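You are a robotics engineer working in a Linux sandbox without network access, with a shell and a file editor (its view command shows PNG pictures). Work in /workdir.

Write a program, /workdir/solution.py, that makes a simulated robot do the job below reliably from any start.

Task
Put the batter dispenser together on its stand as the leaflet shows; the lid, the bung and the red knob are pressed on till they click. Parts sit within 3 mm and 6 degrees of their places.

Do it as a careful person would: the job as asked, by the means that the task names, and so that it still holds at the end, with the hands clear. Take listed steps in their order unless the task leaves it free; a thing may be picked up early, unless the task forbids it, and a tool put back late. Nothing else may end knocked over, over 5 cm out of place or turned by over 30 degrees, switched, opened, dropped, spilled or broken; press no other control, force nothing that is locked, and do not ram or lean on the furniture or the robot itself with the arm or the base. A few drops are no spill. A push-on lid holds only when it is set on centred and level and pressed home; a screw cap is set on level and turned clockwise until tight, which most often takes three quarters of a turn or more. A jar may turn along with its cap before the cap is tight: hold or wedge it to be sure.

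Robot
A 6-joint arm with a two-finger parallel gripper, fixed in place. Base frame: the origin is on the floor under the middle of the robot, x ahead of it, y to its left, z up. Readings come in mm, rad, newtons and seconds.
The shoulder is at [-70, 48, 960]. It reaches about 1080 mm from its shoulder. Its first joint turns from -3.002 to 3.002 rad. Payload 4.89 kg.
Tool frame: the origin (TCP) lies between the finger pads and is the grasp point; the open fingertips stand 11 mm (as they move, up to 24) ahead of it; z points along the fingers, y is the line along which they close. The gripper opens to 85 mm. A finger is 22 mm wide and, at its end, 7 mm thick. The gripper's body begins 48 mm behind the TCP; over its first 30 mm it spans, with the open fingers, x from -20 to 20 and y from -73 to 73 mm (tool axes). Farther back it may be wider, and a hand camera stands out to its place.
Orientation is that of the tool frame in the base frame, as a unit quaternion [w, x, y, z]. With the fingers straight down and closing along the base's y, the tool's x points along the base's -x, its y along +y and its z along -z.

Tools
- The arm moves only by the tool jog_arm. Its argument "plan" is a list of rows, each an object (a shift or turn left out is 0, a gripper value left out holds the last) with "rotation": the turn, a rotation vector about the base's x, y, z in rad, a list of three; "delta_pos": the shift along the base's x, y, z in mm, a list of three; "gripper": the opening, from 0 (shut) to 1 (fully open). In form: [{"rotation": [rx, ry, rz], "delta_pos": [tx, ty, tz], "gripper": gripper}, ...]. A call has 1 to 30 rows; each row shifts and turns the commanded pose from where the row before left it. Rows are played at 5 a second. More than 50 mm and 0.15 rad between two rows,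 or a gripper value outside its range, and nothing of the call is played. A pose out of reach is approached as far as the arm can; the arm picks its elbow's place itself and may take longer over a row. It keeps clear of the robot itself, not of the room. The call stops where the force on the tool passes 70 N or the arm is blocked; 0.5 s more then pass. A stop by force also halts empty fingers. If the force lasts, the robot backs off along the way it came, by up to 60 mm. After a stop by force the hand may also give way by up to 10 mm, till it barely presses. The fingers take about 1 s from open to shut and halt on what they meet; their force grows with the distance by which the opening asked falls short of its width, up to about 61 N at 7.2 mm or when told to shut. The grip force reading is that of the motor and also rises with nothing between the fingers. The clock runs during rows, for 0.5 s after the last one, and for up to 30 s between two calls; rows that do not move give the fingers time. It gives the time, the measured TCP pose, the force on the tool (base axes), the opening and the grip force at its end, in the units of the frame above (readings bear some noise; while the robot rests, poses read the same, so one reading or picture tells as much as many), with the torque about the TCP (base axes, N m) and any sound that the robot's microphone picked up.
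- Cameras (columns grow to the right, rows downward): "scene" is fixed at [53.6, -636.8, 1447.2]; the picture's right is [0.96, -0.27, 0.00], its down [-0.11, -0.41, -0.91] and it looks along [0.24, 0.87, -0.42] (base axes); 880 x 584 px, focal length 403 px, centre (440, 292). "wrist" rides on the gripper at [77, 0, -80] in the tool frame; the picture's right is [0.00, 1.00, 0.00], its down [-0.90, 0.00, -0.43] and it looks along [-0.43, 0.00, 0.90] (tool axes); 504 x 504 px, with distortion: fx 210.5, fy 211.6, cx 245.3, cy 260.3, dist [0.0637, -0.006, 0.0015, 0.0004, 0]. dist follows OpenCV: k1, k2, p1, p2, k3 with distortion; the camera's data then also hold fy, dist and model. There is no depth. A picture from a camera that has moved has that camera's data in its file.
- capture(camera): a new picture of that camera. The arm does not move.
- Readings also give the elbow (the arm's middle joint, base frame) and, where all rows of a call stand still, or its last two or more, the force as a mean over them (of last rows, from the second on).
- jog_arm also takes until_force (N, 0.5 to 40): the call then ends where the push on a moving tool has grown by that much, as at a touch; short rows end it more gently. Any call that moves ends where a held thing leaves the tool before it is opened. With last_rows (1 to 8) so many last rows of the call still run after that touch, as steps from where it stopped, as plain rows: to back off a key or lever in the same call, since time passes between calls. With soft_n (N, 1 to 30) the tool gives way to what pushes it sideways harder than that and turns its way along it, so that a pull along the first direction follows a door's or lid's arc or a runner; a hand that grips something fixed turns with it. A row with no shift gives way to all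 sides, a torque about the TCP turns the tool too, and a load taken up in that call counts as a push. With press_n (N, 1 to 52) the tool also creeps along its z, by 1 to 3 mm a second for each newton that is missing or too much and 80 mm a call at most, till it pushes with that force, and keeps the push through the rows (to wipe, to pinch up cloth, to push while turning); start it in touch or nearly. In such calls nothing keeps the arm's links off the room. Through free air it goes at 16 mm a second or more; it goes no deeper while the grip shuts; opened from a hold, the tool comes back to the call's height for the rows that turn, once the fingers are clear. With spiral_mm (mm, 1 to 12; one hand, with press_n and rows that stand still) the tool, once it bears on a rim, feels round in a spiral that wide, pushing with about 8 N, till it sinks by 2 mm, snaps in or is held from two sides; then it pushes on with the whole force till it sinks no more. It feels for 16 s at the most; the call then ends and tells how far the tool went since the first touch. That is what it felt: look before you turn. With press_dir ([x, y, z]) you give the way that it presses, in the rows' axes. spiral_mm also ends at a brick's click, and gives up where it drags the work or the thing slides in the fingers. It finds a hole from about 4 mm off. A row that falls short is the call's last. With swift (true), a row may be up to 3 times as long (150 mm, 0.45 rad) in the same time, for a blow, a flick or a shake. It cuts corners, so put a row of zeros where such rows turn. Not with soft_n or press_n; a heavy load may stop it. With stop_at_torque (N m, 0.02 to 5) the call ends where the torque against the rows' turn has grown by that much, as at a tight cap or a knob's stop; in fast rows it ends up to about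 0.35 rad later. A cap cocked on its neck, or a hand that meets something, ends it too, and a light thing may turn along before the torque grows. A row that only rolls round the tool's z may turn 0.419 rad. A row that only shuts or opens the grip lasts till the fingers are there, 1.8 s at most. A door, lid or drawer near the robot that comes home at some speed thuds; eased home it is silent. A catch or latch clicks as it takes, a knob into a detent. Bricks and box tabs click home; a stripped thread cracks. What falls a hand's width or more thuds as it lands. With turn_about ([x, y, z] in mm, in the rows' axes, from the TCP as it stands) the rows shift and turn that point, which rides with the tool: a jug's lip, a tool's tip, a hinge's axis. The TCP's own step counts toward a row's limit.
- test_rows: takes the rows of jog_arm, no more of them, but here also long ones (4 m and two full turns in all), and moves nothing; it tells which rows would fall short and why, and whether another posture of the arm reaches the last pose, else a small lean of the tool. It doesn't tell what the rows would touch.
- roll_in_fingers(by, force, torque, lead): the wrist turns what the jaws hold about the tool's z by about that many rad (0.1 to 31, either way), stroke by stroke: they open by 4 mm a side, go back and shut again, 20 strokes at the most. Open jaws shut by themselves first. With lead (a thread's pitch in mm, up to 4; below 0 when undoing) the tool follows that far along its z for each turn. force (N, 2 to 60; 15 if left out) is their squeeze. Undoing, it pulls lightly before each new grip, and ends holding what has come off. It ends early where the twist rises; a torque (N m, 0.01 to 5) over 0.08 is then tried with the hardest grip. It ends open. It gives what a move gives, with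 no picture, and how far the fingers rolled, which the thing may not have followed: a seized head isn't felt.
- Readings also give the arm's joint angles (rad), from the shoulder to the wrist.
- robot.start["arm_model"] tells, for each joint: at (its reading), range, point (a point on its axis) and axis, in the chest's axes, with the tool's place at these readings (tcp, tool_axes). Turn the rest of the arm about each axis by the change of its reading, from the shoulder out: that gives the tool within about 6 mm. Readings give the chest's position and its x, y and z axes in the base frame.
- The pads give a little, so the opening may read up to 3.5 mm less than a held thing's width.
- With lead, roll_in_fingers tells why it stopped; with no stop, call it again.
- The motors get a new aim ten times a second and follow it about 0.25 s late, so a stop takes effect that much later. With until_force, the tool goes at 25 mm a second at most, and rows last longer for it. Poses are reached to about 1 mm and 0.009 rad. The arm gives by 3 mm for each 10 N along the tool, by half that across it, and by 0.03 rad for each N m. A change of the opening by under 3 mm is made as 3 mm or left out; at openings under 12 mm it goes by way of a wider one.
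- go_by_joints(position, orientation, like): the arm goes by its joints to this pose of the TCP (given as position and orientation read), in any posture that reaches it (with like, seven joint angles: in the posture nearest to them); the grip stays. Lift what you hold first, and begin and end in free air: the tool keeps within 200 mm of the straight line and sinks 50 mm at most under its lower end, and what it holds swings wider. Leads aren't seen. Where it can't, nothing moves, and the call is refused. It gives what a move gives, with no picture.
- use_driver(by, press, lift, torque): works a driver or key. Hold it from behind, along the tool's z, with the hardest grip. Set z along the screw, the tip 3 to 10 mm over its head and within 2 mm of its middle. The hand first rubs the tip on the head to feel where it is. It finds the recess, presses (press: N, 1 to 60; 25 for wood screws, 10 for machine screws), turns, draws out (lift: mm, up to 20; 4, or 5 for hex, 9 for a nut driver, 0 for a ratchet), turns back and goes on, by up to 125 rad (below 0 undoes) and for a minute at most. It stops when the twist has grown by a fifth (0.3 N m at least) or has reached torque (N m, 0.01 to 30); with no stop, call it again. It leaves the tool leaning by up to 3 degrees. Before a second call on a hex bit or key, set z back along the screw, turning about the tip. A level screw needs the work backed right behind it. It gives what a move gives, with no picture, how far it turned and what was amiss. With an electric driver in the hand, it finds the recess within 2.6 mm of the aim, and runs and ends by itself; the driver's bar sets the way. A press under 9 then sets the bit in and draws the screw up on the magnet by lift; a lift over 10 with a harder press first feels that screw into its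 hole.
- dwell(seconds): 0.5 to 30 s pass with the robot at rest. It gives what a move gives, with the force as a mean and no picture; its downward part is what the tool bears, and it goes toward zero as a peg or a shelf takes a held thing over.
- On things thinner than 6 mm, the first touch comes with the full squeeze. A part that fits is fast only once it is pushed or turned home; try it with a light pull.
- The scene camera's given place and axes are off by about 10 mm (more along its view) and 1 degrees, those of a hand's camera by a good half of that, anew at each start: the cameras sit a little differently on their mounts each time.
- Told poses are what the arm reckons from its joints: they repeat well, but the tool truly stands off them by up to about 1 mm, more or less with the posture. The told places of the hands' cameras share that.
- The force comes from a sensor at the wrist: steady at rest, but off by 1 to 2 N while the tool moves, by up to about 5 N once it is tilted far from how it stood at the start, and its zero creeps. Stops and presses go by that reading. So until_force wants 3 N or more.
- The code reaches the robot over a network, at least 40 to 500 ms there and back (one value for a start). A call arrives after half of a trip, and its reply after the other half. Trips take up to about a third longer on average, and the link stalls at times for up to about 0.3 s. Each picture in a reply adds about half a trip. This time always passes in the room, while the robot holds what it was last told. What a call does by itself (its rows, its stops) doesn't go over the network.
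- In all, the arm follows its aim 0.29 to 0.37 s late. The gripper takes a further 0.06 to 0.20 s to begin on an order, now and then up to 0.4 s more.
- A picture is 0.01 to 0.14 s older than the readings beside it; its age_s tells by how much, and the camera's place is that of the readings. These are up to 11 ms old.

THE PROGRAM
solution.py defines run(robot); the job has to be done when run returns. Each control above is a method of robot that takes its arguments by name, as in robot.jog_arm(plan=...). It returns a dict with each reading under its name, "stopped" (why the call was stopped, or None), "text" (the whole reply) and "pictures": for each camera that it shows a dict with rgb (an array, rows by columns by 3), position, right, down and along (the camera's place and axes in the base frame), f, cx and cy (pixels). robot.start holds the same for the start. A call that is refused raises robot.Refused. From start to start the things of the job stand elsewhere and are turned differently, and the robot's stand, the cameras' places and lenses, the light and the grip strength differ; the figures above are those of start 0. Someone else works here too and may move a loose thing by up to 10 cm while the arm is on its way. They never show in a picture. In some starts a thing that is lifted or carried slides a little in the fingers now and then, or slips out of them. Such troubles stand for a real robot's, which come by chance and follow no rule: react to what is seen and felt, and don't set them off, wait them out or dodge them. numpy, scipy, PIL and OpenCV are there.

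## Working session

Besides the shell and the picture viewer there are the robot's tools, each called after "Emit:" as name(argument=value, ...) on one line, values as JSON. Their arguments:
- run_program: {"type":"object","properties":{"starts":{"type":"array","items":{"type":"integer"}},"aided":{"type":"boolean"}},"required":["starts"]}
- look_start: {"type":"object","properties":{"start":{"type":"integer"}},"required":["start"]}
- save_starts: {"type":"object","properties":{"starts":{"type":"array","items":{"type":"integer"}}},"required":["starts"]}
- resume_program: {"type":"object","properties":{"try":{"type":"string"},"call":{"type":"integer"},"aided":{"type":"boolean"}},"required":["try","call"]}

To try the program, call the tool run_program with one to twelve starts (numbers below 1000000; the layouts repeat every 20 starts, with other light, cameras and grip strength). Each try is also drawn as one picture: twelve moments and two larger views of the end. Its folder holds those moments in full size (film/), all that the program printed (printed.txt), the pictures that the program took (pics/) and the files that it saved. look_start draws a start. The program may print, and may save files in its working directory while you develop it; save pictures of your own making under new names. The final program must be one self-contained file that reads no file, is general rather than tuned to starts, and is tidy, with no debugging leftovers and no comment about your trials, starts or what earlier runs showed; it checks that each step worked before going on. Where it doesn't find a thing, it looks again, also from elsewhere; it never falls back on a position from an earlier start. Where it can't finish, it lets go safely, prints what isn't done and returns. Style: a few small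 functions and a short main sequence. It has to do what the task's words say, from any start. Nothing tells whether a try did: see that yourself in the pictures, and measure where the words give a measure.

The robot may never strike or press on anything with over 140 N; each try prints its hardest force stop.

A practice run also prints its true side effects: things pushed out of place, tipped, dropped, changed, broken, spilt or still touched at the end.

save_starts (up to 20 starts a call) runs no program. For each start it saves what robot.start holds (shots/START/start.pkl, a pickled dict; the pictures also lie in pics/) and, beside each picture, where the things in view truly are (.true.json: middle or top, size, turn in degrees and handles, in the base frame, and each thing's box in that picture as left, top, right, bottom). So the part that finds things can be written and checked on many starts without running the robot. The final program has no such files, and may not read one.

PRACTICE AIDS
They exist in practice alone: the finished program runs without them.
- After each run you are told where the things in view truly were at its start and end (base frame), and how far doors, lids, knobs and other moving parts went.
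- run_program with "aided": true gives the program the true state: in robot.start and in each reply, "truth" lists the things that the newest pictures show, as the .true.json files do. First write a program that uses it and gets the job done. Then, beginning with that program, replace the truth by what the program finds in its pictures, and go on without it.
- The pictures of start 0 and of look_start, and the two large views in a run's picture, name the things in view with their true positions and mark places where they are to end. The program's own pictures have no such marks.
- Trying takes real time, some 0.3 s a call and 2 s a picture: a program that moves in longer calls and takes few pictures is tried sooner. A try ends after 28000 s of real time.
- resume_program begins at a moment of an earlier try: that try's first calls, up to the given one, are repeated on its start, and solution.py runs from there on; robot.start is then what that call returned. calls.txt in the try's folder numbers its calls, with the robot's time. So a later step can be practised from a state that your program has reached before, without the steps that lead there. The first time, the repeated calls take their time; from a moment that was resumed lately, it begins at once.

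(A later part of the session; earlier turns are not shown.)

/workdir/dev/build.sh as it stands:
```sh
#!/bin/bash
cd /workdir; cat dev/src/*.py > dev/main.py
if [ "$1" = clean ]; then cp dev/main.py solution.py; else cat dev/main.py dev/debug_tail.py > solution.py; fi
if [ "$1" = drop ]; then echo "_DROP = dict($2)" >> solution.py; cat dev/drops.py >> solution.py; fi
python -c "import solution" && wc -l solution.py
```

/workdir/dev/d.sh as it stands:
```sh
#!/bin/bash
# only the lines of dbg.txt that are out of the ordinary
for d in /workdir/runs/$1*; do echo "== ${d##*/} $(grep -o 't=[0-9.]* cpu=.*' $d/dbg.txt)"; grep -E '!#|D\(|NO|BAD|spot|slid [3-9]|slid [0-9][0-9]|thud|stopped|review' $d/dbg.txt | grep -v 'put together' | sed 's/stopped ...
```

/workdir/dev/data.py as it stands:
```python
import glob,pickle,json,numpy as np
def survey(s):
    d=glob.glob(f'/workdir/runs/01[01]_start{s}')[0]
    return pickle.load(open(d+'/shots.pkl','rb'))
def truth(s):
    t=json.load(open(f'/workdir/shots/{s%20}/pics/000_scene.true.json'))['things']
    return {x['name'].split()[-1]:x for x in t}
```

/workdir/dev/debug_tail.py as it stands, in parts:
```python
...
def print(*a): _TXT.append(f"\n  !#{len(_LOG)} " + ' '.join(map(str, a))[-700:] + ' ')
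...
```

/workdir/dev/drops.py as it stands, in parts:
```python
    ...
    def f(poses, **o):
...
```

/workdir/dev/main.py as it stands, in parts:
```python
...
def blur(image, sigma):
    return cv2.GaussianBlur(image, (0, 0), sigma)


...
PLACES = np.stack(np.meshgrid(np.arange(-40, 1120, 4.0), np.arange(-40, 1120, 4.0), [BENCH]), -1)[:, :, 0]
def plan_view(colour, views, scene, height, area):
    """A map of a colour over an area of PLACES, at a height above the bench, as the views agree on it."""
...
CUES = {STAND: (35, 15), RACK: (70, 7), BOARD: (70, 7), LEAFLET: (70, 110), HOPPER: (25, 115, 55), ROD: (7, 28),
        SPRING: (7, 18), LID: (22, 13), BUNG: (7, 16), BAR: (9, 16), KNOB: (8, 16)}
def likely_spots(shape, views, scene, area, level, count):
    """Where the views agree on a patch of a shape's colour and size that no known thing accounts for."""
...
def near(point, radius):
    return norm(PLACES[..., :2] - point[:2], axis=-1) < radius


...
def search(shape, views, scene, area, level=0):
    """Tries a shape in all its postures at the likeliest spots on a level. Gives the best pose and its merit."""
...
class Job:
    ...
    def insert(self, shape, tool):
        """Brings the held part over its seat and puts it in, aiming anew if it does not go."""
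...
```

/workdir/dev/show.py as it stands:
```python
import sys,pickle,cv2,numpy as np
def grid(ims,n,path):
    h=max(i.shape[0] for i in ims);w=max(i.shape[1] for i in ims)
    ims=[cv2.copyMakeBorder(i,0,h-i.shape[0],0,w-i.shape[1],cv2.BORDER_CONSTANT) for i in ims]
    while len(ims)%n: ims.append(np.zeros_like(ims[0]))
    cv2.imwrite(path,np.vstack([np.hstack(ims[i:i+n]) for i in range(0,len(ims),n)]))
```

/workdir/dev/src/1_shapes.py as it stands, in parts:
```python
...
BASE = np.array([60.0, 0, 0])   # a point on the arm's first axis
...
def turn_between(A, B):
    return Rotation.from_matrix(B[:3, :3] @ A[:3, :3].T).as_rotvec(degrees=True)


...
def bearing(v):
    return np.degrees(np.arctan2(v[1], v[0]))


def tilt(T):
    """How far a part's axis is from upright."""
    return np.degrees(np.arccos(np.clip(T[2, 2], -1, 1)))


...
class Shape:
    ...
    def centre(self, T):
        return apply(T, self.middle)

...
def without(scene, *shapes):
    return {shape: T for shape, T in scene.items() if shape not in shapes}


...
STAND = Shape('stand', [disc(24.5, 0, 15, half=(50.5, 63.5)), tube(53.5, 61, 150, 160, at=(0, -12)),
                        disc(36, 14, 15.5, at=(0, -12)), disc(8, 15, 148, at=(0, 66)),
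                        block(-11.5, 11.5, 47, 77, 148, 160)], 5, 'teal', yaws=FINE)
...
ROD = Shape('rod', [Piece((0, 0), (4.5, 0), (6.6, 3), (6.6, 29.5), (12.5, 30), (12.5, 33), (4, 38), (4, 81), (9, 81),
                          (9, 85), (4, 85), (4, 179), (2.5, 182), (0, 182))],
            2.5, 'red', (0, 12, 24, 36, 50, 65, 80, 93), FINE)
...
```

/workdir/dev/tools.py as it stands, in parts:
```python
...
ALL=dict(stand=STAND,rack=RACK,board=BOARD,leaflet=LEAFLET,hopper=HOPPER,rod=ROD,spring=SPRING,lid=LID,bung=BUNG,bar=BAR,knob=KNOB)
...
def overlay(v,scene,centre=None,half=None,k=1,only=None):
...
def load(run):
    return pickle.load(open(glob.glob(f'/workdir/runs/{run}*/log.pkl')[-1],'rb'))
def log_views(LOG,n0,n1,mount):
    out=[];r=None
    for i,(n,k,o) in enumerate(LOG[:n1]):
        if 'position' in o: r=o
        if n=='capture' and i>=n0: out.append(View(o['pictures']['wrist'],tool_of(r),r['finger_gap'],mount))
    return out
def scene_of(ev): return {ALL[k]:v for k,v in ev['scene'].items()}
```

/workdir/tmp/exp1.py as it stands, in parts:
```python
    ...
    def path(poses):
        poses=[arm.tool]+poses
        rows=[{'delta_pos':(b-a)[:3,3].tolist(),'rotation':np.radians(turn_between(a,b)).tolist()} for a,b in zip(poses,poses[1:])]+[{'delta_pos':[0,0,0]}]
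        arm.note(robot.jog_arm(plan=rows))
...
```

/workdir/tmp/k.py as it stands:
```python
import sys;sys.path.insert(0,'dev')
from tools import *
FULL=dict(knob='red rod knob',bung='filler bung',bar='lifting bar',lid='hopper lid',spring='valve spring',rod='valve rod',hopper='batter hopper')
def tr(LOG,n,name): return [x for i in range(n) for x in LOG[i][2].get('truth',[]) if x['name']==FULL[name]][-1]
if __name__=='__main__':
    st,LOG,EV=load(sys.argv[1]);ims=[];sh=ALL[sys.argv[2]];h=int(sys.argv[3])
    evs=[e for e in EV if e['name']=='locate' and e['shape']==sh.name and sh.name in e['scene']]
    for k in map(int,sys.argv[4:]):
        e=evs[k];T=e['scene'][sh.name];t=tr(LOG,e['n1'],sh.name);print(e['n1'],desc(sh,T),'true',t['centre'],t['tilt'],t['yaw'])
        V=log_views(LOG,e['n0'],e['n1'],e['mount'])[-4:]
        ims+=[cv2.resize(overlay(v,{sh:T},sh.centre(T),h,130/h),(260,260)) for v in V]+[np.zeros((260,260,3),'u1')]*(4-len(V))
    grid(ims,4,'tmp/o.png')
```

View /workdir/tmp/o.png

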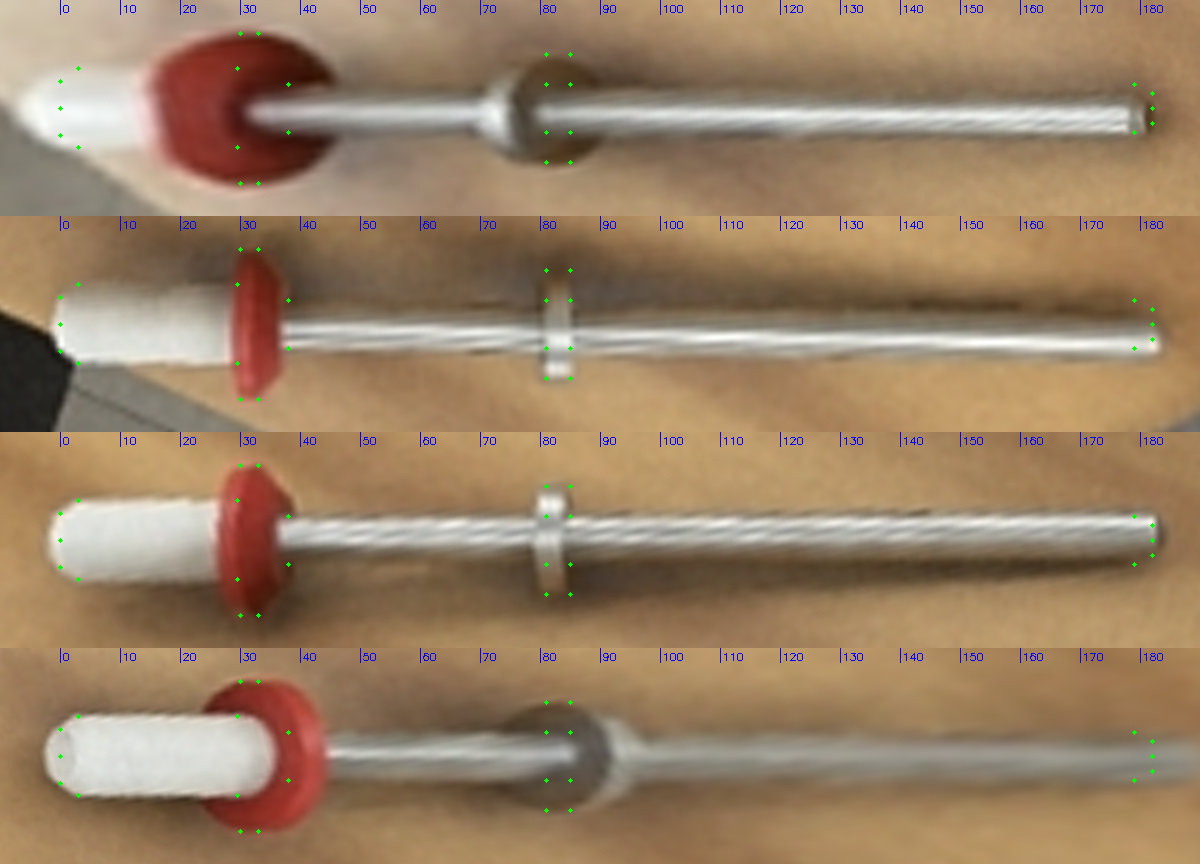

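```bash
cd /workdir && cat > tmp/rod2.py <<'E'
import sys;sys.path.insert(0,'dev');sys.path.insert(0,'tmp')
from tools import *
from k import tr
for run in sys.argv[1:]:
    st,LOG,EV=load(run)
    for e in EV:
        if e['shape']=='rod' and e['name'] in('spot','locate','review') or e['name']=='review':
            n1=e['n1'];n0=e['n0']
            caps=[i for i in range(n1) if LOG[i][0]=='capture']
            k=6 if e['name']!='locate' else 4
            V=log_views(LOG,caps[-k],n1,e['mount'])
            sc=without(scene_of(e),ROD);area=np.unpackbits(e['area'])[:PLACES[...,0].size].reshape(PLACES.shape[:2])>0
            t=tr(LOG,n1,'rod');t0=time.time()
            T,m=search(ROD,V,sc,area)
            print(run,e['name'],n0,n1,'m',round(m,2),T is not None and (round(norm(ROD.centre(T)-t['centre']),1),round(tilt(T))),t['tilt'],round(time.time()-t0,1),flush=True)
            if n1>200:break
E
(python tmp/rod2.py 025_start103 025_start106 > tmp/a.txt &  python tmp/rod2.py 025_start111 025_start109 > tmp/b.txt; wait); cat tmp/a.txt tmp/b.txt
```

```text
025_start103 spot 13 13 m 0.7 (np.float64(1.3), 0) 0 5.1
025_start103 spot 21 21 m 0.74 (np.float64(0.9), 0) 0 8.6
025_start103 locate 56 64 m 0.72 (np.float64(0.6), 0) 0 5.6
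025_start103 spot 89 89 m 0.76 (np.float64(0.7), 0) 0 3.8
025_start103 review 76 89 m 0.76 (np.float64(0.7), 0) 0 3.9
025_start103 locate 89 98 m 0.68 (np.float64(0.6), 0) 0 3.0
025_start103 spot 130 130 m 0.49 (np.float64(2.0), 83) 85 6.5
025_start103 review 117 130 m 0.49 (np.float64(2.0), 83) 85 6.3
025_start103 spot 159 159 m 0.54 (np.float64(1.2), 84) 85 9.3
025_start103 spot 187 187 m 0.5 (np.float64(3.6), 88) 85 8.8
025_start103 spot 217 217 m 0.54 (np.float64(1.6), 86) 85 6.7
025_start106 spot 13 13 m 0.81 (np.float64(0.5), 0) 0 2.0
025_start106 spot 21 21 m 0.48 (np.float64(89.5), 71) 0 7.9
025_start106 locate 55 63 m 0.75 (np.float64(0.9), 0) 0 5.4
025_start106 spot 88 88 m 0.78 (np.float64(0.5), 0) 0 4.0
025_start106 review 75 88 m 0.78 (np.float64(0.5), 0) 0 4.0
025_start106 locate 88 96 m 0.76 (np.float64(0.3), 0) 0 2.7
025_start106 spot 119 119 m 0.76 (np.float64(0.8), 0) 0 2.1
025_start106 review 106 119 m 0.76 (np.float64(0.8), 0) 0 2.2
025_start106 locate 119 127 m 0.77 (np.float64(0.7), 0) 0 2.8
025_start106 spot 147 147 m 0.83 (np.float64(0.4), 0) 0 2.3
025_start106 review 134 147 m 0.83 (np.float64(0.4), 0) 0 2.3
025_start106 locate 147 156 m 0.78 (np.float64(0.4), 0) 0 2.8
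025_start111 spot 13 13 m 0.82 (np.float64(1.2), 0) 0 2.0
025_start111 spot 21 21 m 0.44 (np.float64(4.0), 7) 0 8.3
025_start111 locate 55 63 m 0.75 (np.float64(1.1), 0) 0 2.8
025_start111 spot 88 88 m 0.49 (np.float64(3.3), 94) 93 6.4
025_start111 review 75 88 m 0.49 (np.float64(3.3), 94) 93 6.4
025_start111 spot 121 121 m 0.42 (np.float64(5.3), 94) 93 9.7
025_start111 spot 144 144 m 0.52 (np.float64(0.6), 94) 93 12.7
025_start111 spot 178 178 m 0.51 (np.float64(2.4), 95) 93 12.2
025_start111 spot 214 214 m 0.41 (np.float64(5.7), 94) 93 9.7
025_start109 spot 13 13 m 0.74 (np.float64(1.2), 0) 0 2.1
025_start109 spot 21 21 m 0.69 (np.float64(1.3), 0) 0 9.5
025_start109 locate 55 63 m 0.71 (np.float64(0.9), 0) 0 2.7
025_start109 spot 96 96 m 0.23 (np.float64(402.9), 10) 28 2.3
025_start109 review 83 96 m 0.23 (np.float64(402.9), 10) 28 2.3
025_start109 spot 124 124 m 0.21 (np.float64(503.8), 96) 25 2.7
025_start109 spot 144 144 m 0.27 (np.float64(413.7), 24) 26 2.7
025_start109 spot 164 164 m 0.21 (np.float64(407.9), 10) 26 2.2
025_start109 locate 96 185 m 0.0 False 26 0.1
```

```bash
cd /workdir && dev/build.sh
```

```text
1290 solution.py
```

Emit:
run_program(starts=[121,123,126,128,131,132,134,135,136,137,138,139], aided=true)

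```text
start 121: the program ran to its end; ended at 895 s after 331 calls; force stops 0; side effects: none; picture: runs/026_start121/film.png
truly, at the start (base frame, mm): dispenser stand middle [465.0, 618.0, 815.0], turned -38.0 degrees; batter hopper middle [262.0, 781.0, 814.0], turned -38.0 degrees; valve rod middle [230.0, 648.0, 834.0], turned -38.0 degrees; valve spring middle [534.0, 484.0, 764.0], turned 42.0 degrees; lifting bar middle [240.0, 579.0, 749.0], turned -118.0 degrees; hopper lid middle [683.0, 432.0, 759.0], turned 1.0 degrees; filler bung middle [457.0, 333.0, 747.0], turned 16.0 degrees; red rod knob middle [593.0, 339.0, 756.0], turned 74.0 degrees; grey prep board middle [236.0, 738.0, 789.0], turned -38.0 degrees; grey prep board middle [586.0, 437.0, 749.0], turned -49.0 degrees
truly, at the end (base frame, mm): dispenser stand middle [465.0, 618.0, 815.0], turned -38.0 degrees; batter hopper middle [458.0, 610.0, 866.0], turned 9.0 degrees; lifting bar middle [458.0, 610.0, 964.0], turned 142.0 degrees; hopper lid middle [458.0, 610.0, 941.0], turned -38.0 degrees; filler bung middle [485.0, 589.0, 943.0], turned 119.0 degrees; red rod knob middle [458.0, 610.0, 985.0], turned -159.0 degrees; leaflet middle [600.0, 854.0, 868.0], turned -42.0 degrees; grey prep board middle [586.0, 437.0, 749.0], turned -49.0 degrees; grey prep board middle [236.0, 739.0, 789.0], turned -38.0 degrees
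!#331 The dispenser is put together.

start 123: the program ran to its end; ended at 853 s after 308 calls; force stops 0; side effects: none; picture: runs/026_start123/film.png
truly, at the start (base frame, mm): dispenser stand middle [581.0, 535.0, 815.0], turned 121.0 degrees; batter hopper middle [429.0, 711.0, 814.0], turned -42.0 degrees; valve rod middle [387.0, 581.0, 834.0], turned -42.0 degrees; valve spring middle [619.0, 266.0, 764.0], turned -5.0 degrees; lifting bar middle [379.0, 642.0, 750.0], turned -41.0 degrees; hopper lid middle [781.0, 319.0, 759.0], turned 100.0 degrees; filler bung middle [686.0, 250.0, 755.0], turned -49.0 degrees; red rod knob middle [592.0, 334.0, 756.0], turned -76.0 degrees; grey prep board middle [714.0, 347.0, 749.0], turned -49.0 degrees
truly, at the end (base frame, mm): dispenser stand middle [581.0, 535.0, 815.0], turned 121.0 degrees; batter hopper middle [591.0, 541.0, 866.0], turned -135.0 degrees; lifting bar middle [591.0, 541.0, 964.0], turned 120.0 degrees; hopper lid middle [591.0, 541.0, 941.0], turned 120.0 degrees; filler bung middle [574.0, 570.0, 943.0], turned -168.0 degrees; red rod knob middle [591.0, 541.0, 985.0], turned -46.0 degrees; leaflet middle [775.0, 733.0, 868.0], turned -47.0 degrees; grey prep board middle [714.0, 347.0, 749.0], turned -49.0 degrees; grey prep board middle [399.0, 670.0, 789.0], turned -42.0 degrees
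!#308 The dispenser is put together.

start 126: the program ran to its end; ended at 1145 s after 423 calls; force stops 0; side effects: none; picture: runs/026_start126/film.png
truly, at the start (base frame, mm): dispenser stand middle [542.0, 515.0, 815.0], turned 140.0 degrees; batter hopper middle [392.0, 668.0, 814.0], turned -48.0 degrees; valve rod middle [335.0, 544.0, 834.0], turned -48.0 degrees; valve spring middle [598.0, 383.0, 764.0], turned 32.0 degrees; lifting bar middle [254.0, 587.0, 750.0], turned 93.0 degrees; hopper lid middle [680.0, 330.0, 759.0], turned 143.0 degrees; filler bung middle [593.0, 175.0, 747.0], turned -20.0 degrees; red rod knob middle [568.0, 258.0, 756.0], turned 67.0 degrees; grey prep board middle [679.0, 325.0, 749.0], turned -45.0 degrees
truly, at the end (base frame, mm): dispenser stand middle [542.0, 515.0, 815.0], turned 140.0 degrees; batter hopper middle [550.0, 524.0, 866.0], turned -76.0 degrees; valve rod middle [550.0, 524.0, 893.0], turned 156.0 degrees; valve spring middle [550.0, 524.0, 908.0], turned 90.0 degrees; lifting bar middle [254.0, 588.0, 750.0], turned 94.0 degrees; hopper lid middle [550.0, 524.0, 941.0], turned 140.0 degrees; filler bung middle [693.0, 241.0, 757.0], turned -131.0 degrees; red rod knob middle [568.0, 258.0, 756.0], turned 68.0 degrees; grey prep board middle [357.0, 633.0, 789.0], turned -48.0 degrees; leaflet middle [760.0, 752.0, 868.0], turned -41.0 degrees
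!#423 Not in place: bung, bar, knob

start 128: the program ran to its end; ended at 863 s after 311 calls; force stops 0; side effects: none; picture: runs/026_start128/film.png
truly, at the start (base frame, mm): dispenser stand middle [475.0, 577.0, 815.0], turned -52.0 degrees; batter hopper middle [322.0, 753.0, 814.0], turned -45.0 degrees; valve rod middle [272.0, 626.0, 834.0], turned -45.0 degrees; valve spring middle [579.0, 345.0, 764.0], turned -92.0 degrees; lifting bar middle [347.0, 618.0, 746.0], turned -135.0 degrees; hopper lid middle [725.0, 384.0, 759.0], turned -167.0 degrees; filler bung middle [611.0, 274.0, 755.0], turned 143.0 degrees; red rod knob middle [549.0, 299.0, 756.0], turned -172.0 degrees; grey prep board middle [290.0, 714.0, 789.0], turned -45.0 degrees; grey prep board middle [624.0, 407.0, 749.0], turned -50.0 degrees
truly, at the end (base frame, mm): dispenser stand middle [475.0, 577.0, 815.0], turned -52.0 degrees; batter hopper middle [465.0, 570.0, 866.0], turned 165.0 degrees; lifting bar middle [466.0, 570.0, 964.0], turned -52.0 degrees; hopper lid middle [465.0, 570.0, 941.0], turned -52.0 degrees; filler bung middle [486.0, 543.0, 943.0], turned 31.0 degrees; red rod knob middle [466.0, 570.0, 985.0], turned -59.0 degrees; grey prep board middle [624.0, 407.0, 749.0], turned -50.0 degrees; grey prep board middle [290.0, 714.0, 789.0], turned -45.0 degrees; leaflet middle [701.0, 814.0, 868.0], turned -47.0 degrees
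!#311 The dispenser is put together.

start 131: the program ran to its end; ended at 826 s after 297 calls; force stops 0; side effects: none; picture: runs/026_start131/film.png
truly, at the start (base frame, mm): dispenser stand middle [513.0, 486.0, 815.0], turned -130.0 degrees; batter hopper middle [330.0, 637.0, 814.0], turned -39.0 degrees; valve rod middle [295.0, 505.0, 834.0], turned -39.0 degrees; valve spring middle [588.0, 337.0, 764.0], turned 123.0 degrees; lifting bar middle [178.0, 560.0, 750.0], turned -76.0 degrees; hopper lid middle [720.0, 234.0, 759.0], turned -47.0 degrees; filler bung middle [656.0, 299.0, 755.0], turned 105.0 degrees; red rod knob middle [622.0, 375.0, 756.0], turned 116.0 degrees; grey prep board middle [635.0, 281.0, 749.0], turned -44.0 degrees
truly, at the end (base frame, mm): dispenser stand middle [513.0, 486.0, 815.0], turned -130.0 degrees; batter hopper middle [505.0, 494.0, 866.0], turned -67.0 degrees; lifting bar middle [505.0, 493.0, 964.0], turned 50.0 degrees; hopper lid middle [505.0, 494.0, 941.0], turned -129.0 degrees; filler bung middle [483.0, 467.0, 943.0], turned -70.0 degrees; red rod knob middle [504.0, 493.0, 985.0], turned 151.0 degrees; leaflet middle [742.0, 710.0, 868.0], turned -62.0 degrees; grey prep board middle [303.0, 595.0, 789.0], turned -39.0 degrees; grey prep board middle [635.0, 281.0, 749.0], turned -44.0 degrees
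!#297 The dispenser is put together.

start 132: the program ran to its end; ended at 790 s after 299 calls; force stops 0; side effects: none; picture: runs/026_start132/film.png
truly, at the start (base frame, mm): dispenser stand middle [489.0, 679.0, 815.0], turned -47.0 degrees; batter hopper middle [333.0, 814.0, 814.0], turned -46.0 degrees; valve rod middle [282.0, 688.0, 834.0], turned -46.0 degrees; valve spring middle [480.0, 464.0, 764.0], turned 124.0 degrees; lifting bar middle [224.0, 658.0, 748.0], turned 163.0 degrees; hopper lid middle [617.0, 530.0, 759.0], turned -25.0 degrees; filler bung middle [642.0, 397.0, 755.0], turned -116.0 degrees; red rod knob middle [541.0, 357.0, 756.0], turned 65.0 degrees
truly, at the end (base frame, mm): dispenser stand middle [489.0, 679.0, 815.0], turned -47.0 degrees; batter hopper middle [480.0, 672.0, 866.0], turned -177.0 degrees; lifting bar middle [480.0, 672.0, 964.0], turned 133.0 degrees; hopper lid middle [480.0, 672.0, 941.0], turned -46.0 degrees; filler bung middle [503.0, 647.0, 943.0], turned 64.0 degrees; red rod knob middle [480.0, 671.0, 985.0], turned -177.0 degrees; leaflet middle [618.0, 892.0, 868.0], turned -33.0 degrees; grey prep board middle [301.0, 775.0, 789.0], turned -46.0 degrees; grey prep board middle [603.0, 462.0, 749.0], turned -52.0 degrees
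!#299 The dispenser is put together.

start 134: the program ran to its end; ended at 172 s after 74 calls; force stops 0; side effects: none; picture: runs/026_start134/film.png
truly, at the start (base frame, mm): dispenser stand middle [528.0, 435.0, 815.0], turned -51.0 degrees; batter hopper middle [392.0, 612.0, 814.0], turned -45.0 degrees; valve rod middle [343.0, 484.0, 834.0], turned -45.0 degrees; valve spring middle [678.0, 167.0, 764.0], turned -106.0 degrees; lifting bar middle [414.0, 489.0, 750.0], turned 60.0 degrees; hopper lid middle [798.0, 246.0, 759.0], turned -97.0 degrees; filler bung middle [559.0, 246.0, 755.0], turned 111.0 degrees; red rod knob middle [559.0, 288.0, 748.0], turned 155.0 degrees; grey prep board middle [706.0, 247.0, 749.0], turned -48.0 degrees
truly, at the end (base frame, mm): dispenser stand middle [528.0, 435.0, 815.0], turned -51.0 degrees; batter hopper middle [392.0, 612.0, 814.0], turned -45.0 degrees; valve rod middle [343.0, 484.0, 834.0], turned -45.0 degrees; valve spring middle [678.0, 167.0, 764.0], turned -106.0 degrees; lifting bar middle [414.0, 489.0, 750.0], turned 60.0 degrees; hopper lid middle [798.0, 246.0, 759.0], turned -97.0 degrees; filler bung middle [559.0, 246.0, 755.0], turned 111.0 degrees; red rod knob middle [559.0, 288.0, 748.0], turned 155.0 degrees; grey prep board middle [706.0, 247.0, 749.0], turned -48.0 degrees; leaflet middle [707.0, 661.0, 868.0], turned -37.0 degrees
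!#74 Not in place: hopper, rod, spring, lid, bung, bar, knob

start 135: the program ran to its end; ended at 955 s after 341 calls; force stops 0; side effects: none; picture: runs/026_start135/film.png
truly, at the start (base frame, mm): dispenser stand middle [506.0, 629.0, 815.0], turned -50.0 degrees; batter hopper middle [328.0, 797.0, 814.0], turned -33.0 degrees; valve rod middle [306.0, 663.0, 834.0], turned -33.0 degrees; valve spring middle [596.0, 318.0, 764.0], turned -32.0 degrees; lifting bar middle [196.0, 696.0, 750.0], turned 57.0 degrees; hopper lid middle [665.0, 493.0, 759.0], turned 126.0 degrees; filler bung middle [744.0, 391.0, 755.0], turned -177.0 degrees; red rod knob middle [479.0, 311.0, 749.0], turned 116.0 degrees
truly, at the end (base frame, mm): dispenser stand middle [506.0, 629.0, 815.0], turned -50.0 degrees; batter hopper middle [497.0, 623.0, 866.0], turned 113.0 degrees; lifting bar middle [498.0, 623.0, 964.0], turned 130.0 degrees; hopper lid middle [497.0, 623.0, 941.0], turned -47.0 degrees; filler bung middle [520.0, 598.0, 943.0], turned -108.0 degrees; red rod knob middle [498.0, 623.0, 985.0], turned -160.0 degrees; leaflet middle [707.0, 818.0, 868.0], turned -55.0 degrees; grey prep board middle [305.0, 753.0, 789.0], turned -33.0 degrees; grey prep board middle [644.0, 429.0, 749.0], turned -44.0 degrees
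!#341 The dispenser is put together.

start 136: the program ran to its end; ended at 815 s after 295 calls; force stops 0; side effects: none; picture: runs/026_start136/film.png
truly, at the start (base frame, mm): dispenser stand middle [513.0, 558.0, 815.0], turned -46.0 degrees; batter hopper middle [344.0, 692.0, 814.0], turned -48.0 degrees; valve rod middle [288.0, 567.0, 834.0], turned -48.0 degrees; valve spring middle [505.0, 321.0, 764.0], turned -99.0 degrees; lifting bar middle [234.0, 640.0, 750.0], turned 22.0 degrees; hopper lid middle [665.0, 454.0, 759.0], turned -79.0 degrees; filler bung middle [671.0, 230.0, 748.0], turned -169.0 degrees; red rod knob middle [573.0, 339.0, 756.0], turned -36.0 degrees; grey prep board middle [310.0, 655.0, 789.0], turned -48.0 degrees
truly, at the end (base frame, mm): dispenser stand middle [513.0, 558.0, 815.0], turned -46.0 degrees; batter hopper middle [504.0, 550.0, 866.0], turned 95.0 degrees; lifting bar middle [504.0, 550.0, 964.0], turned -46.0 degrees; hopper lid middle [504.0, 550.0, 941.0], turned -46.0 degrees; filler bung middle [528.0, 525.0, 943.0], turned -33.0 degrees; red rod knob middle [505.0, 550.0, 985.0], turned 6.0 degrees; leaflet middle [665.0, 776.0, 868.0], turned -42.0 degrees; grey prep board middle [311.0, 654.0, 789.0], turned -48.0 degrees; grey prep board middle [643.0, 361.0, 749.0], turned -45.0 degrees
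!#295 The dispenser is put together.

start 137: the program ran to its end; ended at 1333 s after 485 calls; force stops 0; side effects: none; picture: runs/026_start137/film.png
truly, at the start (base frame, mm): dispenser stand middle [405.0, 569.0, 815.0], turned -41.0 degrees; batter hopper middle [274.0, 754.0, 814.0], turned -46.0 degrees; valve rod middle [222.0, 628.0, 834.0], turned -46.0 degrees; valve spring middle [394.0, 380.0, 764.0], turned -45.0 degrees; lifting bar middle [101.0, 680.0, 750.0], turned -18.0 degrees; hopper lid middle [535.0, 473.0, 759.0], turned 50.0 degrees; filler bung middle [650.0, 320.0, 747.0], turned 41.0 degrees; red rod knob middle [373.0, 305.0, 749.0], turned 111.0 degrees; grey prep board middle [537.0, 396.0, 749.0], turned -45.0 degrees
truly, at the end (base frame, mm): dispenser stand middle [405.0, 569.0, 815.0], turned -41.0 degrees; batter hopper middle [398.0, 561.0, 866.0], turned -177.0 degrees; lifting bar middle [398.0, 562.0, 964.0], turned 140.0 degrees; hopper lid middle [398.0, 561.0, 941.0], turned -41.0 degrees; filler bung middle [424.0, 539.0, 943.0], turned -97.0 degrees; red rod knob middle [398.0, 562.0, 985.0], turned -82.0 degrees; grey prep board middle [242.0, 715.0, 789.0], turned -46.0 degrees; grey prep board middle [537.0, 396.0, 749.0], turned -45.0 degrees; leaflet middle [613.0, 822.0, 868.0], turned -30.0 degrees
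!#485 The dispenser is put together.

start 138: the program ran to its end; ended at 780 s after 297 calls; force stops 0; side effects: none; picture: runs/026_start138/film.png
truly, at the start (base frame, mm): dispenser stand middle [576.0, 534.0, 815.0], turned -143.0 degrees; batter hopper middle [425.0, 720.0, 814.0], turned -44.0 degrees; valve rod middle [378.0, 592.0, 834.0], turned -44.0 degrees; valve spring middle [738.0, 272.0, 764.0], turned 23.0 degrees; lifting bar middle [252.0, 680.0, 750.0], turned 160.0 degrees; hopper lid middle [732.0, 426.0, 759.0], turned 114.0 degrees; filler bung middle [631.0, 291.0, 755.0], turned -63.0 degrees; red rod knob middle [829.0, 351.0, 756.0], turned -129.0 degrees
truly, at the end (base frame, mm): dispenser stand middle [576.0, 534.0, 815.0], turned -143.0 degrees; batter hopper middle [569.0, 543.0, 866.0], turned 91.0 degrees; lifting bar middle [569.0, 544.0, 964.0], turned 37.0 degrees; hopper lid middle [569.0, 543.0, 941.0], turned -142.0 degrees; filler bung middle [542.0, 523.0, 943.0], turned 124.0 degrees; red rod knob middle [569.0, 543.0, 985.0], turned 58.0 degrees; leaflet middle [728.0, 734.0, 868.0], turned -53.0 degrees; grey prep board middle [396.0, 680.0, 789.0], turned -44.0 degrees; grey prep board middle [714.0, 361.0, 749.0], turned -45.0 degrees
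!#297 The dispenser is put together.

start 139: the program ran to its end; ended at 870 s after 319 calls; force stops 0; side effects: none; picture: runs/026_start139/film.png
truly, at the start (base frame, mm): dispenser stand middle [638.0, 592.0, 815.0], turned -47.0 degrees; batter hopper middle [482.0, 752.0, 814.0], turned -48.0 degrees; valve rod middle [426.0, 628.0, 834.0], turned -48.0 degrees; valve spring middle [792.0, 254.0, 743.0], turned -127.0 degrees; lifting bar middle [339.0, 667.0, 750.0], turned -12.0 degrees; hopper lid middle [831.0, 357.0, 759.0], turned 117.0 degrees; filler bung middle [622.0, 346.0, 755.0], turned -11.0 degrees; red rod knob middle [687.0, 294.0, 756.0], turned -101.0 degrees
truly, at the end (base frame, mm): dispenser stand middle [638.0, 592.0, 815.0], turned -47.0 degrees; batter hopper middle [630.0, 585.0, 866.0], turned -168.0 degrees; lifting bar middle [630.0, 585.0, 964.0], turned 133.0 degrees; hopper lid middle [630.0, 585.0, 941.0], turned -47.0 degrees; filler bung middle [653.0, 560.0, 943.0], turned 46.0 degrees; red rod knob middle [630.0, 585.0, 985.0], turned 91.0 degrees; leaflet middle [758.0, 803.0, 868.0], turned -52.0 degrees; grey prep board middle [449.0, 714.0, 789.0], turned -48.0 degrees; grey prep board middle [750.0, 396.0, 749.0], turned -45.0 degrees
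!#319 The dispenser is put together.
```

```bash
cd /workdir; dev/d.sh 026 900; cat runs/026_start134/dbg.txt
```

```text
== 026_start121 t=894.8 cpu=123 
bung#168: loc(t110/111 e0.8 m66) P(110 L30 w27+14) D(54 L26) loc(t53/53 e0.9 m52) P(53 L24 w16+14) D(0 L29) loc(t0/0 e0.2 m57) P(0 L0 w16+14) <snap> low(-1.9) ok 
== 026_start123 t=852.7 cpu=131 
spot(stand m30) 
bar#201: loc(t0/0 e0.6 m76) P(0 L30 w24+14) h69(slid 1.4 e1.6) D(0 L30) h72(slid 1.4 e2.0) loc(t0/0 e0.9 m80) P(0 L0 w20+14) h64(slid 0.6 e1.7) h63 low(0.7) ok 
== 026_start126 t=1145.3 cpu=223 
bung#169: loc(t110/111 e1.4 m62) P(110 L30 w27+14) D(54 L26) spot(bung m27) spot(bung m31) spot(bung m24) spot(bung m23) spot(bung m25) spot(bung m24) spot(bung m21) spot(bung m25) 
  !#423 the bung was not found 
  !#423 Not in place: bung, bar, knob t=1145.3 cpu=223 
== 026_start128 t=862.9 cpu=165 
spot(stand m27) 
bar#205: loc(t32/31 e0.6 m57) P(12 L20 w25+14) h46(slid 2.0 e0.6) D(1 L15) h40(slid 2.2 e0.5) loc(t0/0 e0.3 m74) P(0 L0 w20+14) h43 h48(slid 3.0 e0.6) low(-0.0) ok 
== 026_start131 t=825.4 cpu=113 
== 026_start132 t=789.7 cpu=161 
== 026_start134 t=171.4 cpu=30 
spot(leaflet m28) spot(hopper m13) spot(hopper m9) spot(hopper m9) spot(hopper m9) 
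  !#74 the hopper was not found 
  !#74 Not in place: hopper, rod, spring, lid, bung, bar, knob t=171.4 cpu=30 
== 026_start135 t=954.7 cpu=130 
spot(stand m31) 
rod#56: loc(t0/0 e1.1 m72) P(0 L0 w8+14) h76 <thud> <#74 LEFT> 
  !#74 the arm stopped on its way (LEFT) review loc(t97/97 e1.5 m54 @[-59,-185,13]) P(97 L56 w8+14) h64(slid 1.7 e2.7) h45 low(-0.6) ok 
knob#278: loc(t101/99 e1.0 m66) P(101 L41 w28+14) D(15 L45) loc(t0/0 e1.2 m77) P(0 L0 w28+14) <snap> low(0.5) ok 
== 026_start136 t=814.8 cpu=109 
== 026_start137 t=1333.0 cpu=141 
bung#170: loc(t110/111 e0.6 m72) P(110 L0 w27+14) D(54 L56) loc(t52/53 e0.4 m61) P(52 L24 w16+14) D(0 L28) loc(t0/0 e0.4 m67) P(0 L0 w16+14) <#235 LEFT> 
  !#235 the arm stopped on its way (LEFT) review loc(t179/180 e0.8 m68 @[140,47,21]) P(179 L36 w27+14) D(111 L32) loc(t112/111 e0.8 m58) P(112 L30 w27+14) D(54 L28) loc(t53/53 e0.6 m68) P(53 L24 w16+14) D(0 L29) loc(t0/0 e0.4 m68) P(0 L0 w16+14) <snap> low(-1.4) ok 
knob#395: loc(t180/180 e0.6 m75) P(180 L41 w28+14) D(99 L40) loc(t100/99 e0.5 m72) P(100 L41 w28+14) D(15 L44) loc(t0/0 e0.8 m77) P(0 L0 w28+14) <snap> low(-1.2) ok 
== 026_start138 t=779.6 cpu=118 
== 026_start139 t=869.7 cpu=105 
spring#90: loc(t90/90 e0.4 m81) P(90 L45 w16+14) D(0 L45) loc(t0/180 e1.2 m83) P(0 L0 w16+14) low(3.4) ok 
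spot(leaflet m28) spot(hopper m13) spot(hopper m9) spot(hopper m9) spot(hopper m9) 
  !#74 the hopper was not found 
  !#74 Not in place: hopper, rod, spring, lid, bung, bar, knob t=171.4 cpu=30 
```

```bash
cd /workdir && cat > tmp/a.py <<'E'
import sys;sys.path.insert(0,'dev');sys.path.insert(0,'tmp')
from tools import *
st,LOG,EV=load('026_start134')
for e in EV: print(e['name'],e['shape'],e['n0'],e['n1'],{k:(ALL[k].centre(T).round().tolist(),round(bearing(T[:3,0]))) for k,T in e['scene'].items()}, e['mount'][:3,3].round(1),turn_between(np.eye(4),e['mount']).round(2))
e=[e for e in EV if e['shape']=='hopper'][0]
V=log_views(LOG,0,e['n1'],e['mount']);sc=scene_of(e)
area=np.unpackbits(e['area'])[:PLACES[...,0].size].reshape(PLACES.shape[:2])
grid([cv2.resize(overlay(v,sc),(380,380)) for v in V[:7]]+[cv2.resize(np.dstack([area*255]*3)[::-1].astype('u1'),(380,380))],4,'tmp/o.png')
E
python tmp/a.py
```

```text
spot stand 13 13 {'stand': ([791.0, 1185.0, 815.0], 45)} [0. 0. 0.] [0. 0. 0.]
calibrate None 13 13 {'stand': ([793.0, 1179.0, 815.0], 129)} [-0.9 -2.7 -0.1] [ 0.01 -0.11 -0.11]
calibrate None 13 13 {'stand': ([799.0, 1178.0, 815.0], 130)} [ 0.  -2.4 -1. ] [-0.22  0.02 -0.13]
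spot leaflet 13 13 {'stand': ([799.0, 1178.0, 815.0], 130)} [ 0.  -2.4 -1. ] [-0.22  0.02 -0.13]
spot leaflet 25 25 {'stand': ([799.0, 1178.0, 815.0], 130), 'leaflet': ([711.0, 639.0, 865.0], -126)} [ 0.  -2.4 -1. ] [-0.22  0.02 -0.13]
spot hopper 25 25 {'stand': ([799.0, 1178.0, 815.0], 130), 'leaflet': ([711.0, 639.0, 865.0], -126)} [ 0.  -2.4 -1. ] [-0.22  0.02 -0.13]
spot hopper 37 37 {'stand': ([799.0, 1178.0, 815.0], 130), 'leaflet': ([711.0, 639.0, 865.0], -126)} [ 0.  -2.4 -1. ] [-0.22  0.02 -0.13]
spot hopper 49 49 {'stand': ([799.0, 1178.0, 815.0], 130), 'leaflet': ([711.0, 639.0, 865.0], -126)} [ 0.  -2.4 -1. ] [-0.22  0.02 -0.13]
spot hopper 61 61 {'stand': ([799.0, 1178.0, 815.0], 130), 'leaflet': ([711.0, 639.0, 865.0], -126)} [ 0.  -2.4 -1. ] [-0.22  0.02 -0.13]
```

View /workdir/tmp/o.png

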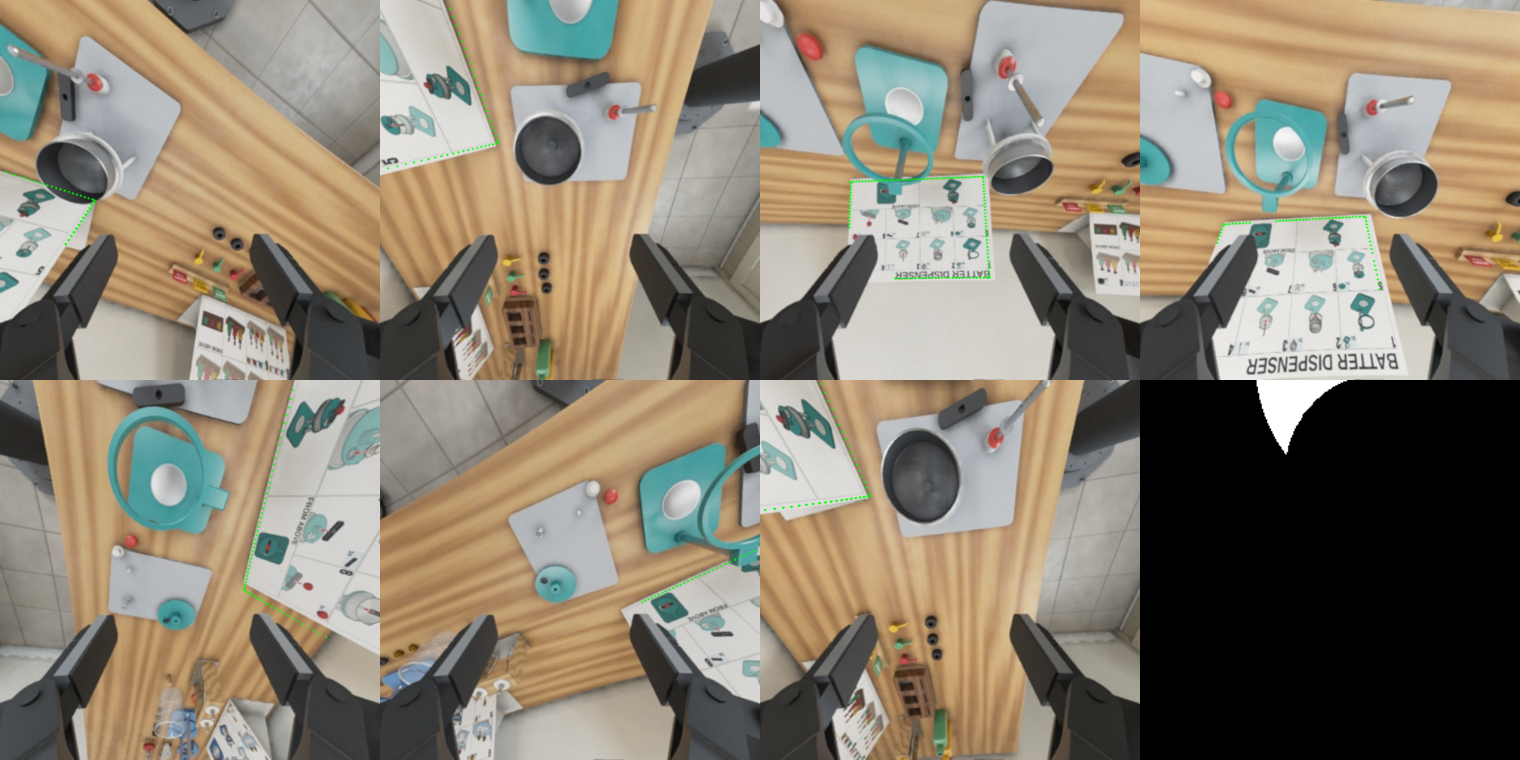

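```bash
cd /workdir && cat > tmp/a.py <<'E'
import sys;sys.path.insert(0,'dev');sys.path.insert(0,'tmp')
from tools import *
for run in sorted(glob.glob('runs/026*'))[int(sys.argv[1])::2]:
    st,LOG,EV=load(run.split('/')[1])
    V=log_views(LOG,0,13,np.eye(4));area=np.ones(PLACES.shape[:2],bool)
    out=[];f=main.refit
    def g(*a,**k):
        r=f(*a,**k);out.append((r[0][:2,3].round().astype(int).tolist(),round(bearing(r[0][:3,0])),round(r[1]*100)));return r
    main.refit=g;T,m=search(STAND,V,{},area);main.refit=f
    cover=plan_view('teal',V,{},15,area)
    sp=[(s[:2].astype(int).tolist(),round(float(blur(cover,9)[int((s[1]+40)/4),int((s[0]+40)/4)]),2)) for s,h in likely_spots(STAND,V,{},area,0,5)]
    print(run[-3:],sp,[max(out[i:i+4],key=lambda o:o[2]) for i in range(0,len(out),4)],flush=True)
E
(python tmp/a.py 0 > tmp/a.txt & python tmp/a.py 1 > tmp/b.txt; wait); cat tmp/a.txt tmp/b.txt; cat dev/par.sh; ls dev tmp | head -80
```

```text
121 [([676, 436], 0.46), ([644, 756], 0.34), ([520, 668], 0.45), ([460, 540], 0.33), ([380, 596], 0.28)] [([716, 443], -119, 9), ([696, 757], -44, 23), ([459, 620], -38, 51), ([463, 595], -138, 26), ([440, 615], 59, 33)]
126 [([680, 324], 0.46), ([472, 496], 0.46), ([536, 448], 0.44), ([804, 660], 0.31), ([616, 536], 0.33)] [([683, 370], -46, 10), ([533, 514], 145, 25), ([538, 510], 140, 42), ([847, 650], -134, 14), ([558, 516], -123, 22)]
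131 [([704, 228], 0.46), ([516, 412], 0.44), ([428, 484], 0.38), ([736, 608], 0.31), ([504, 556], 0.4)] [([750, 217], -147, 10), ([505, 478], -128, 34), ([487, 494], 54, 25), ([754, 632], 29, 15), ([494, 500], 30, 24)]
134 [([800, 244], 0.5), ([548, 496], 0.49), ([752, 556], 0.35), ([500, 348], 0.39), ([800, 1108], 0.15)] [([838, 235], -128, 10), ([520, 438], -63, 15), ([774, 585], -127, 10), ([511, 406], 154, 15), ([791, 1185], 45, 37)]
136 [([668, 444], 0.5), ([504, 476], 0.41), ([528, 624], 0.47), ([440, 544], 0.4), ([716, 672], 0.36)] [([696, 481], -19, 11), ([516, 535], -148, 31), ([518, 564], -39, 22), ([502, 555], 44, 40), ([762, 660], -48, 14)]
138 [([732, 424], 0.52), ([568, 464], 0.44), ([756, 624], 0.39), ([496, 556], 0.36), ([588, 608], 0.37)] [([750, 461], -29, 14), ([576, 527], -145, 25), ([755, 657], 40, 19), ([556, 550], 54, 32), ([577, 553], -52, 43)]
#!/bin/bash
# usage: par.sh script a b c ...  -> runs the script on the arguments in two processes
export OMP_NUM_THREADS=1 OPENBLAS_NUM_THREADS=1
s=$1; shift; A=(); B=(); i=0
for x in "$@"; do if ((i++%2)); then B+=($x); else A+=($x); fi; done
python $s "${A[@]}" > tmp/outA.txt 2>&1 & sleep 2; python $s "${B[@]}" > tmp/outB.txt 2>&1; wait
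cat tmp/outA.txt tmp/outB.txt
dev:
ba.py
base0.py
base1.py
build.sh
d.sh
data.py
debug_tail.py
drops.py
main.py
mounts.pkl
par.sh
show.py
src
tools.py
vis0.py

tmp:
a.py
a.txt
a2.py
a3.py
a4.py
all.png
b.py
b.txt
b2.py
b3.py
c.py
c2.py
d.py
drop.py
e.py
exp1.py
h.pkl
h.py
h2.py
k.py
kn.py
kn2.py
l.py
o.png
outA.txt
outB.txt
p.py
plan.py
prof
q.py
r.py
r2.py
rod.py
rod2.py
s20.png
s21.png
s22.png
s23.png
s24.png
s25.png
s26.png
s27.png
s28.png
s29.png
s30.png
s31.png
s32.png
s33.png
s34.png
s35.png
s36.png
s37.png
s38.png
s39.png
scene20.pkl
scene21.pkl
scene22.pkl
scene23.pkl
scene24.pkl
scene25.pkl
scene26.pklTraceback (most recent call last):
  File "/workdir/tmp/a.py", line 2, in <module>
    from tools import *
  File "/workdir/dev/tools.py", line 7, in <module>
    cv2.setNumThreads(1)
    ^^^
NameError: name 'cv2' is not defined
```

```bash
cd /workdir && cat > tmp/st.py <<'E'
import sys;sys.path.insert(0,'dev');sys.path.insert(0,'tmp')
from tools import *
for run in sys.argv[1:]:
    st,LOG,EV=load(run)
    t=[x for i in range(13) for x in LOG[i][2].get('truth',[]) if x['name']=='dispenser stand'][-1]
    V=log_views(LOG,0,13,np.eye(4));area=near(BASE,1000);del LOG
    res=[]
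    for size in (45,55,65):
        CUES[STAND]=(size,15);t0=time.time()
        T,m=search(STAND,V,{},area)
        sp=[int(norm(s[:2]-t['centre'][:2])) for s,h in likely_spots(STAND,V,{},area,0,5)]
        res.append(f"{size}: {sp} m{m*100:.0f} e{norm(T[:2,3]-t['centre'][:2]):.0f} y{(bearing(T[:3,0])-t['yaw']+180)%360-180:.0f} {time.time()-t0:.0f}s")
    print(run,' | '.join(res),flush=True)
E
dev/par.sh tmp/st.py $(ls runs | grep -E '^02[56]')
```

```text
025_start103 45: [304, 60, 235, 65, 242] m32 e12 y-1 11s | 55: [304, 51, 241, 67, 246] m32 e13 y-1 11s | 65: [307, 37, 244, 101] m30 e13 y-0 10s
025_start109 45: [175, 61, 69, 249, 87] m46 e2 y-0 10s | 55: [178, 49, 70, 252, 256] m46 e2 y-0 12s | 65: [25, 176, 259, 265] m45 e2 y-0 10s
026_start121 45: [278, 68, 226, 75, 81] m53 e7 y-0 11s | 55: [281, 55, 228, 63, 266] m53 e7 y-0 12s | 65: [281, 37, 234, 274, 101] m53 e7 y-0 12s
026_start126 45: [235, 63, 277, 63, 269] m44 e5 y0 11s | 55: [235, 52, 277, 67, 275] m40 e4 y0 11s | 65: [40, 241, 279, 279] m40 e4 y0 9s
026_start131 45: [320, 70, 257, 73, 56] m44 e9 y-0 11s | 55: [320, 47, 257, 79, 308] m48 e8 y-0 12s | 65: [320, 22, 261, 310] m43 e9 y-0 10s
026_start134 45: [332, 54, 258, 78, 76] m28 e11 y-0 11s | 55: [332, 40, 261, 78, 246] m26 e11 y0 11s | 65: [332, 12, 267, 259] m27 e10 y-0 10s
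026_start136 45: [195, 234, 61, 66, 82] m54 e8 y-1 11s | 55: [198, 49, 70, 236, 250] m51 e8 y-1 11s | 65: [7, 201, 242, 262] m51 e8 y-1 9s
026_start138 45: [194, 212, 62, 72, 79] m60 e1 y1 9s | 55: [197, 51, 213, 80, 261] m60 e1 y1 9s | 65: [29, 197, 215] m56 e1 y0 8s
025_start106 45: [236, 57, 286, 84, 71] m48 e11 y-1 11s | 55: [239, 43, 286, 75, 286] m48 e9 y-1 11s | 65: [31, 242, 290, 290, 106] m48 e11 y-1 11s
025_start111 45: [335, 69, 61, 266, 74] m44 e14 y0 10s | 55: [335, 55, 64, 270, 323] m43 e14 y0 11s | 65: [335, 32, 273, 326] m36 e12 y-3 9s
026_start123 45: [301, 60, 239, 68, 71] m45 e5 y-0 12s | 55: [301, 45, 239, 73, 248] m45 e5 y-0 11s | 65: [301, 33, 244, 104] m44 e5 y-0 10s
026_start128 45: [311, 272, 54, 72, 69] m28 e2 y1 11s | 55: [311, 41, 272, 79, 261] m28 e2 y1 13s | 65: [311, 17, 275, 261] m27 e2 y-2 11s
026_start132 45: [203, 57, 63, 81, 205] m49 e8 y-0 11s | 55: [206, 44, 76] m48 e8 y-0 7s | 65: [15, 211] m48 e8 y-0 5s
026_start135 45: [212, 61, 70, 229, 80] m57 e3 y0 11s | 55: [217, 48, 70, 234] m57 e3 y0 10s | 65: [29, 220, 239] m57 e3 y0 7s
026_start137 45: [167, 317, 61, 71, 252] m63 e1 y0 6s | 55: [168, 41, 321, 76, 253] m63 e1 y0 4s | 65: [15, 165, 321, 256] m63 e1 y0 2s
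026_start139 45: [305, 60, 75, 73] m67 e1 y-0 5s | 55: [305, 50, 69] m71 e1 y-0 5s | 65: [305, 41, 97] m70 e1 y-0 5s
```

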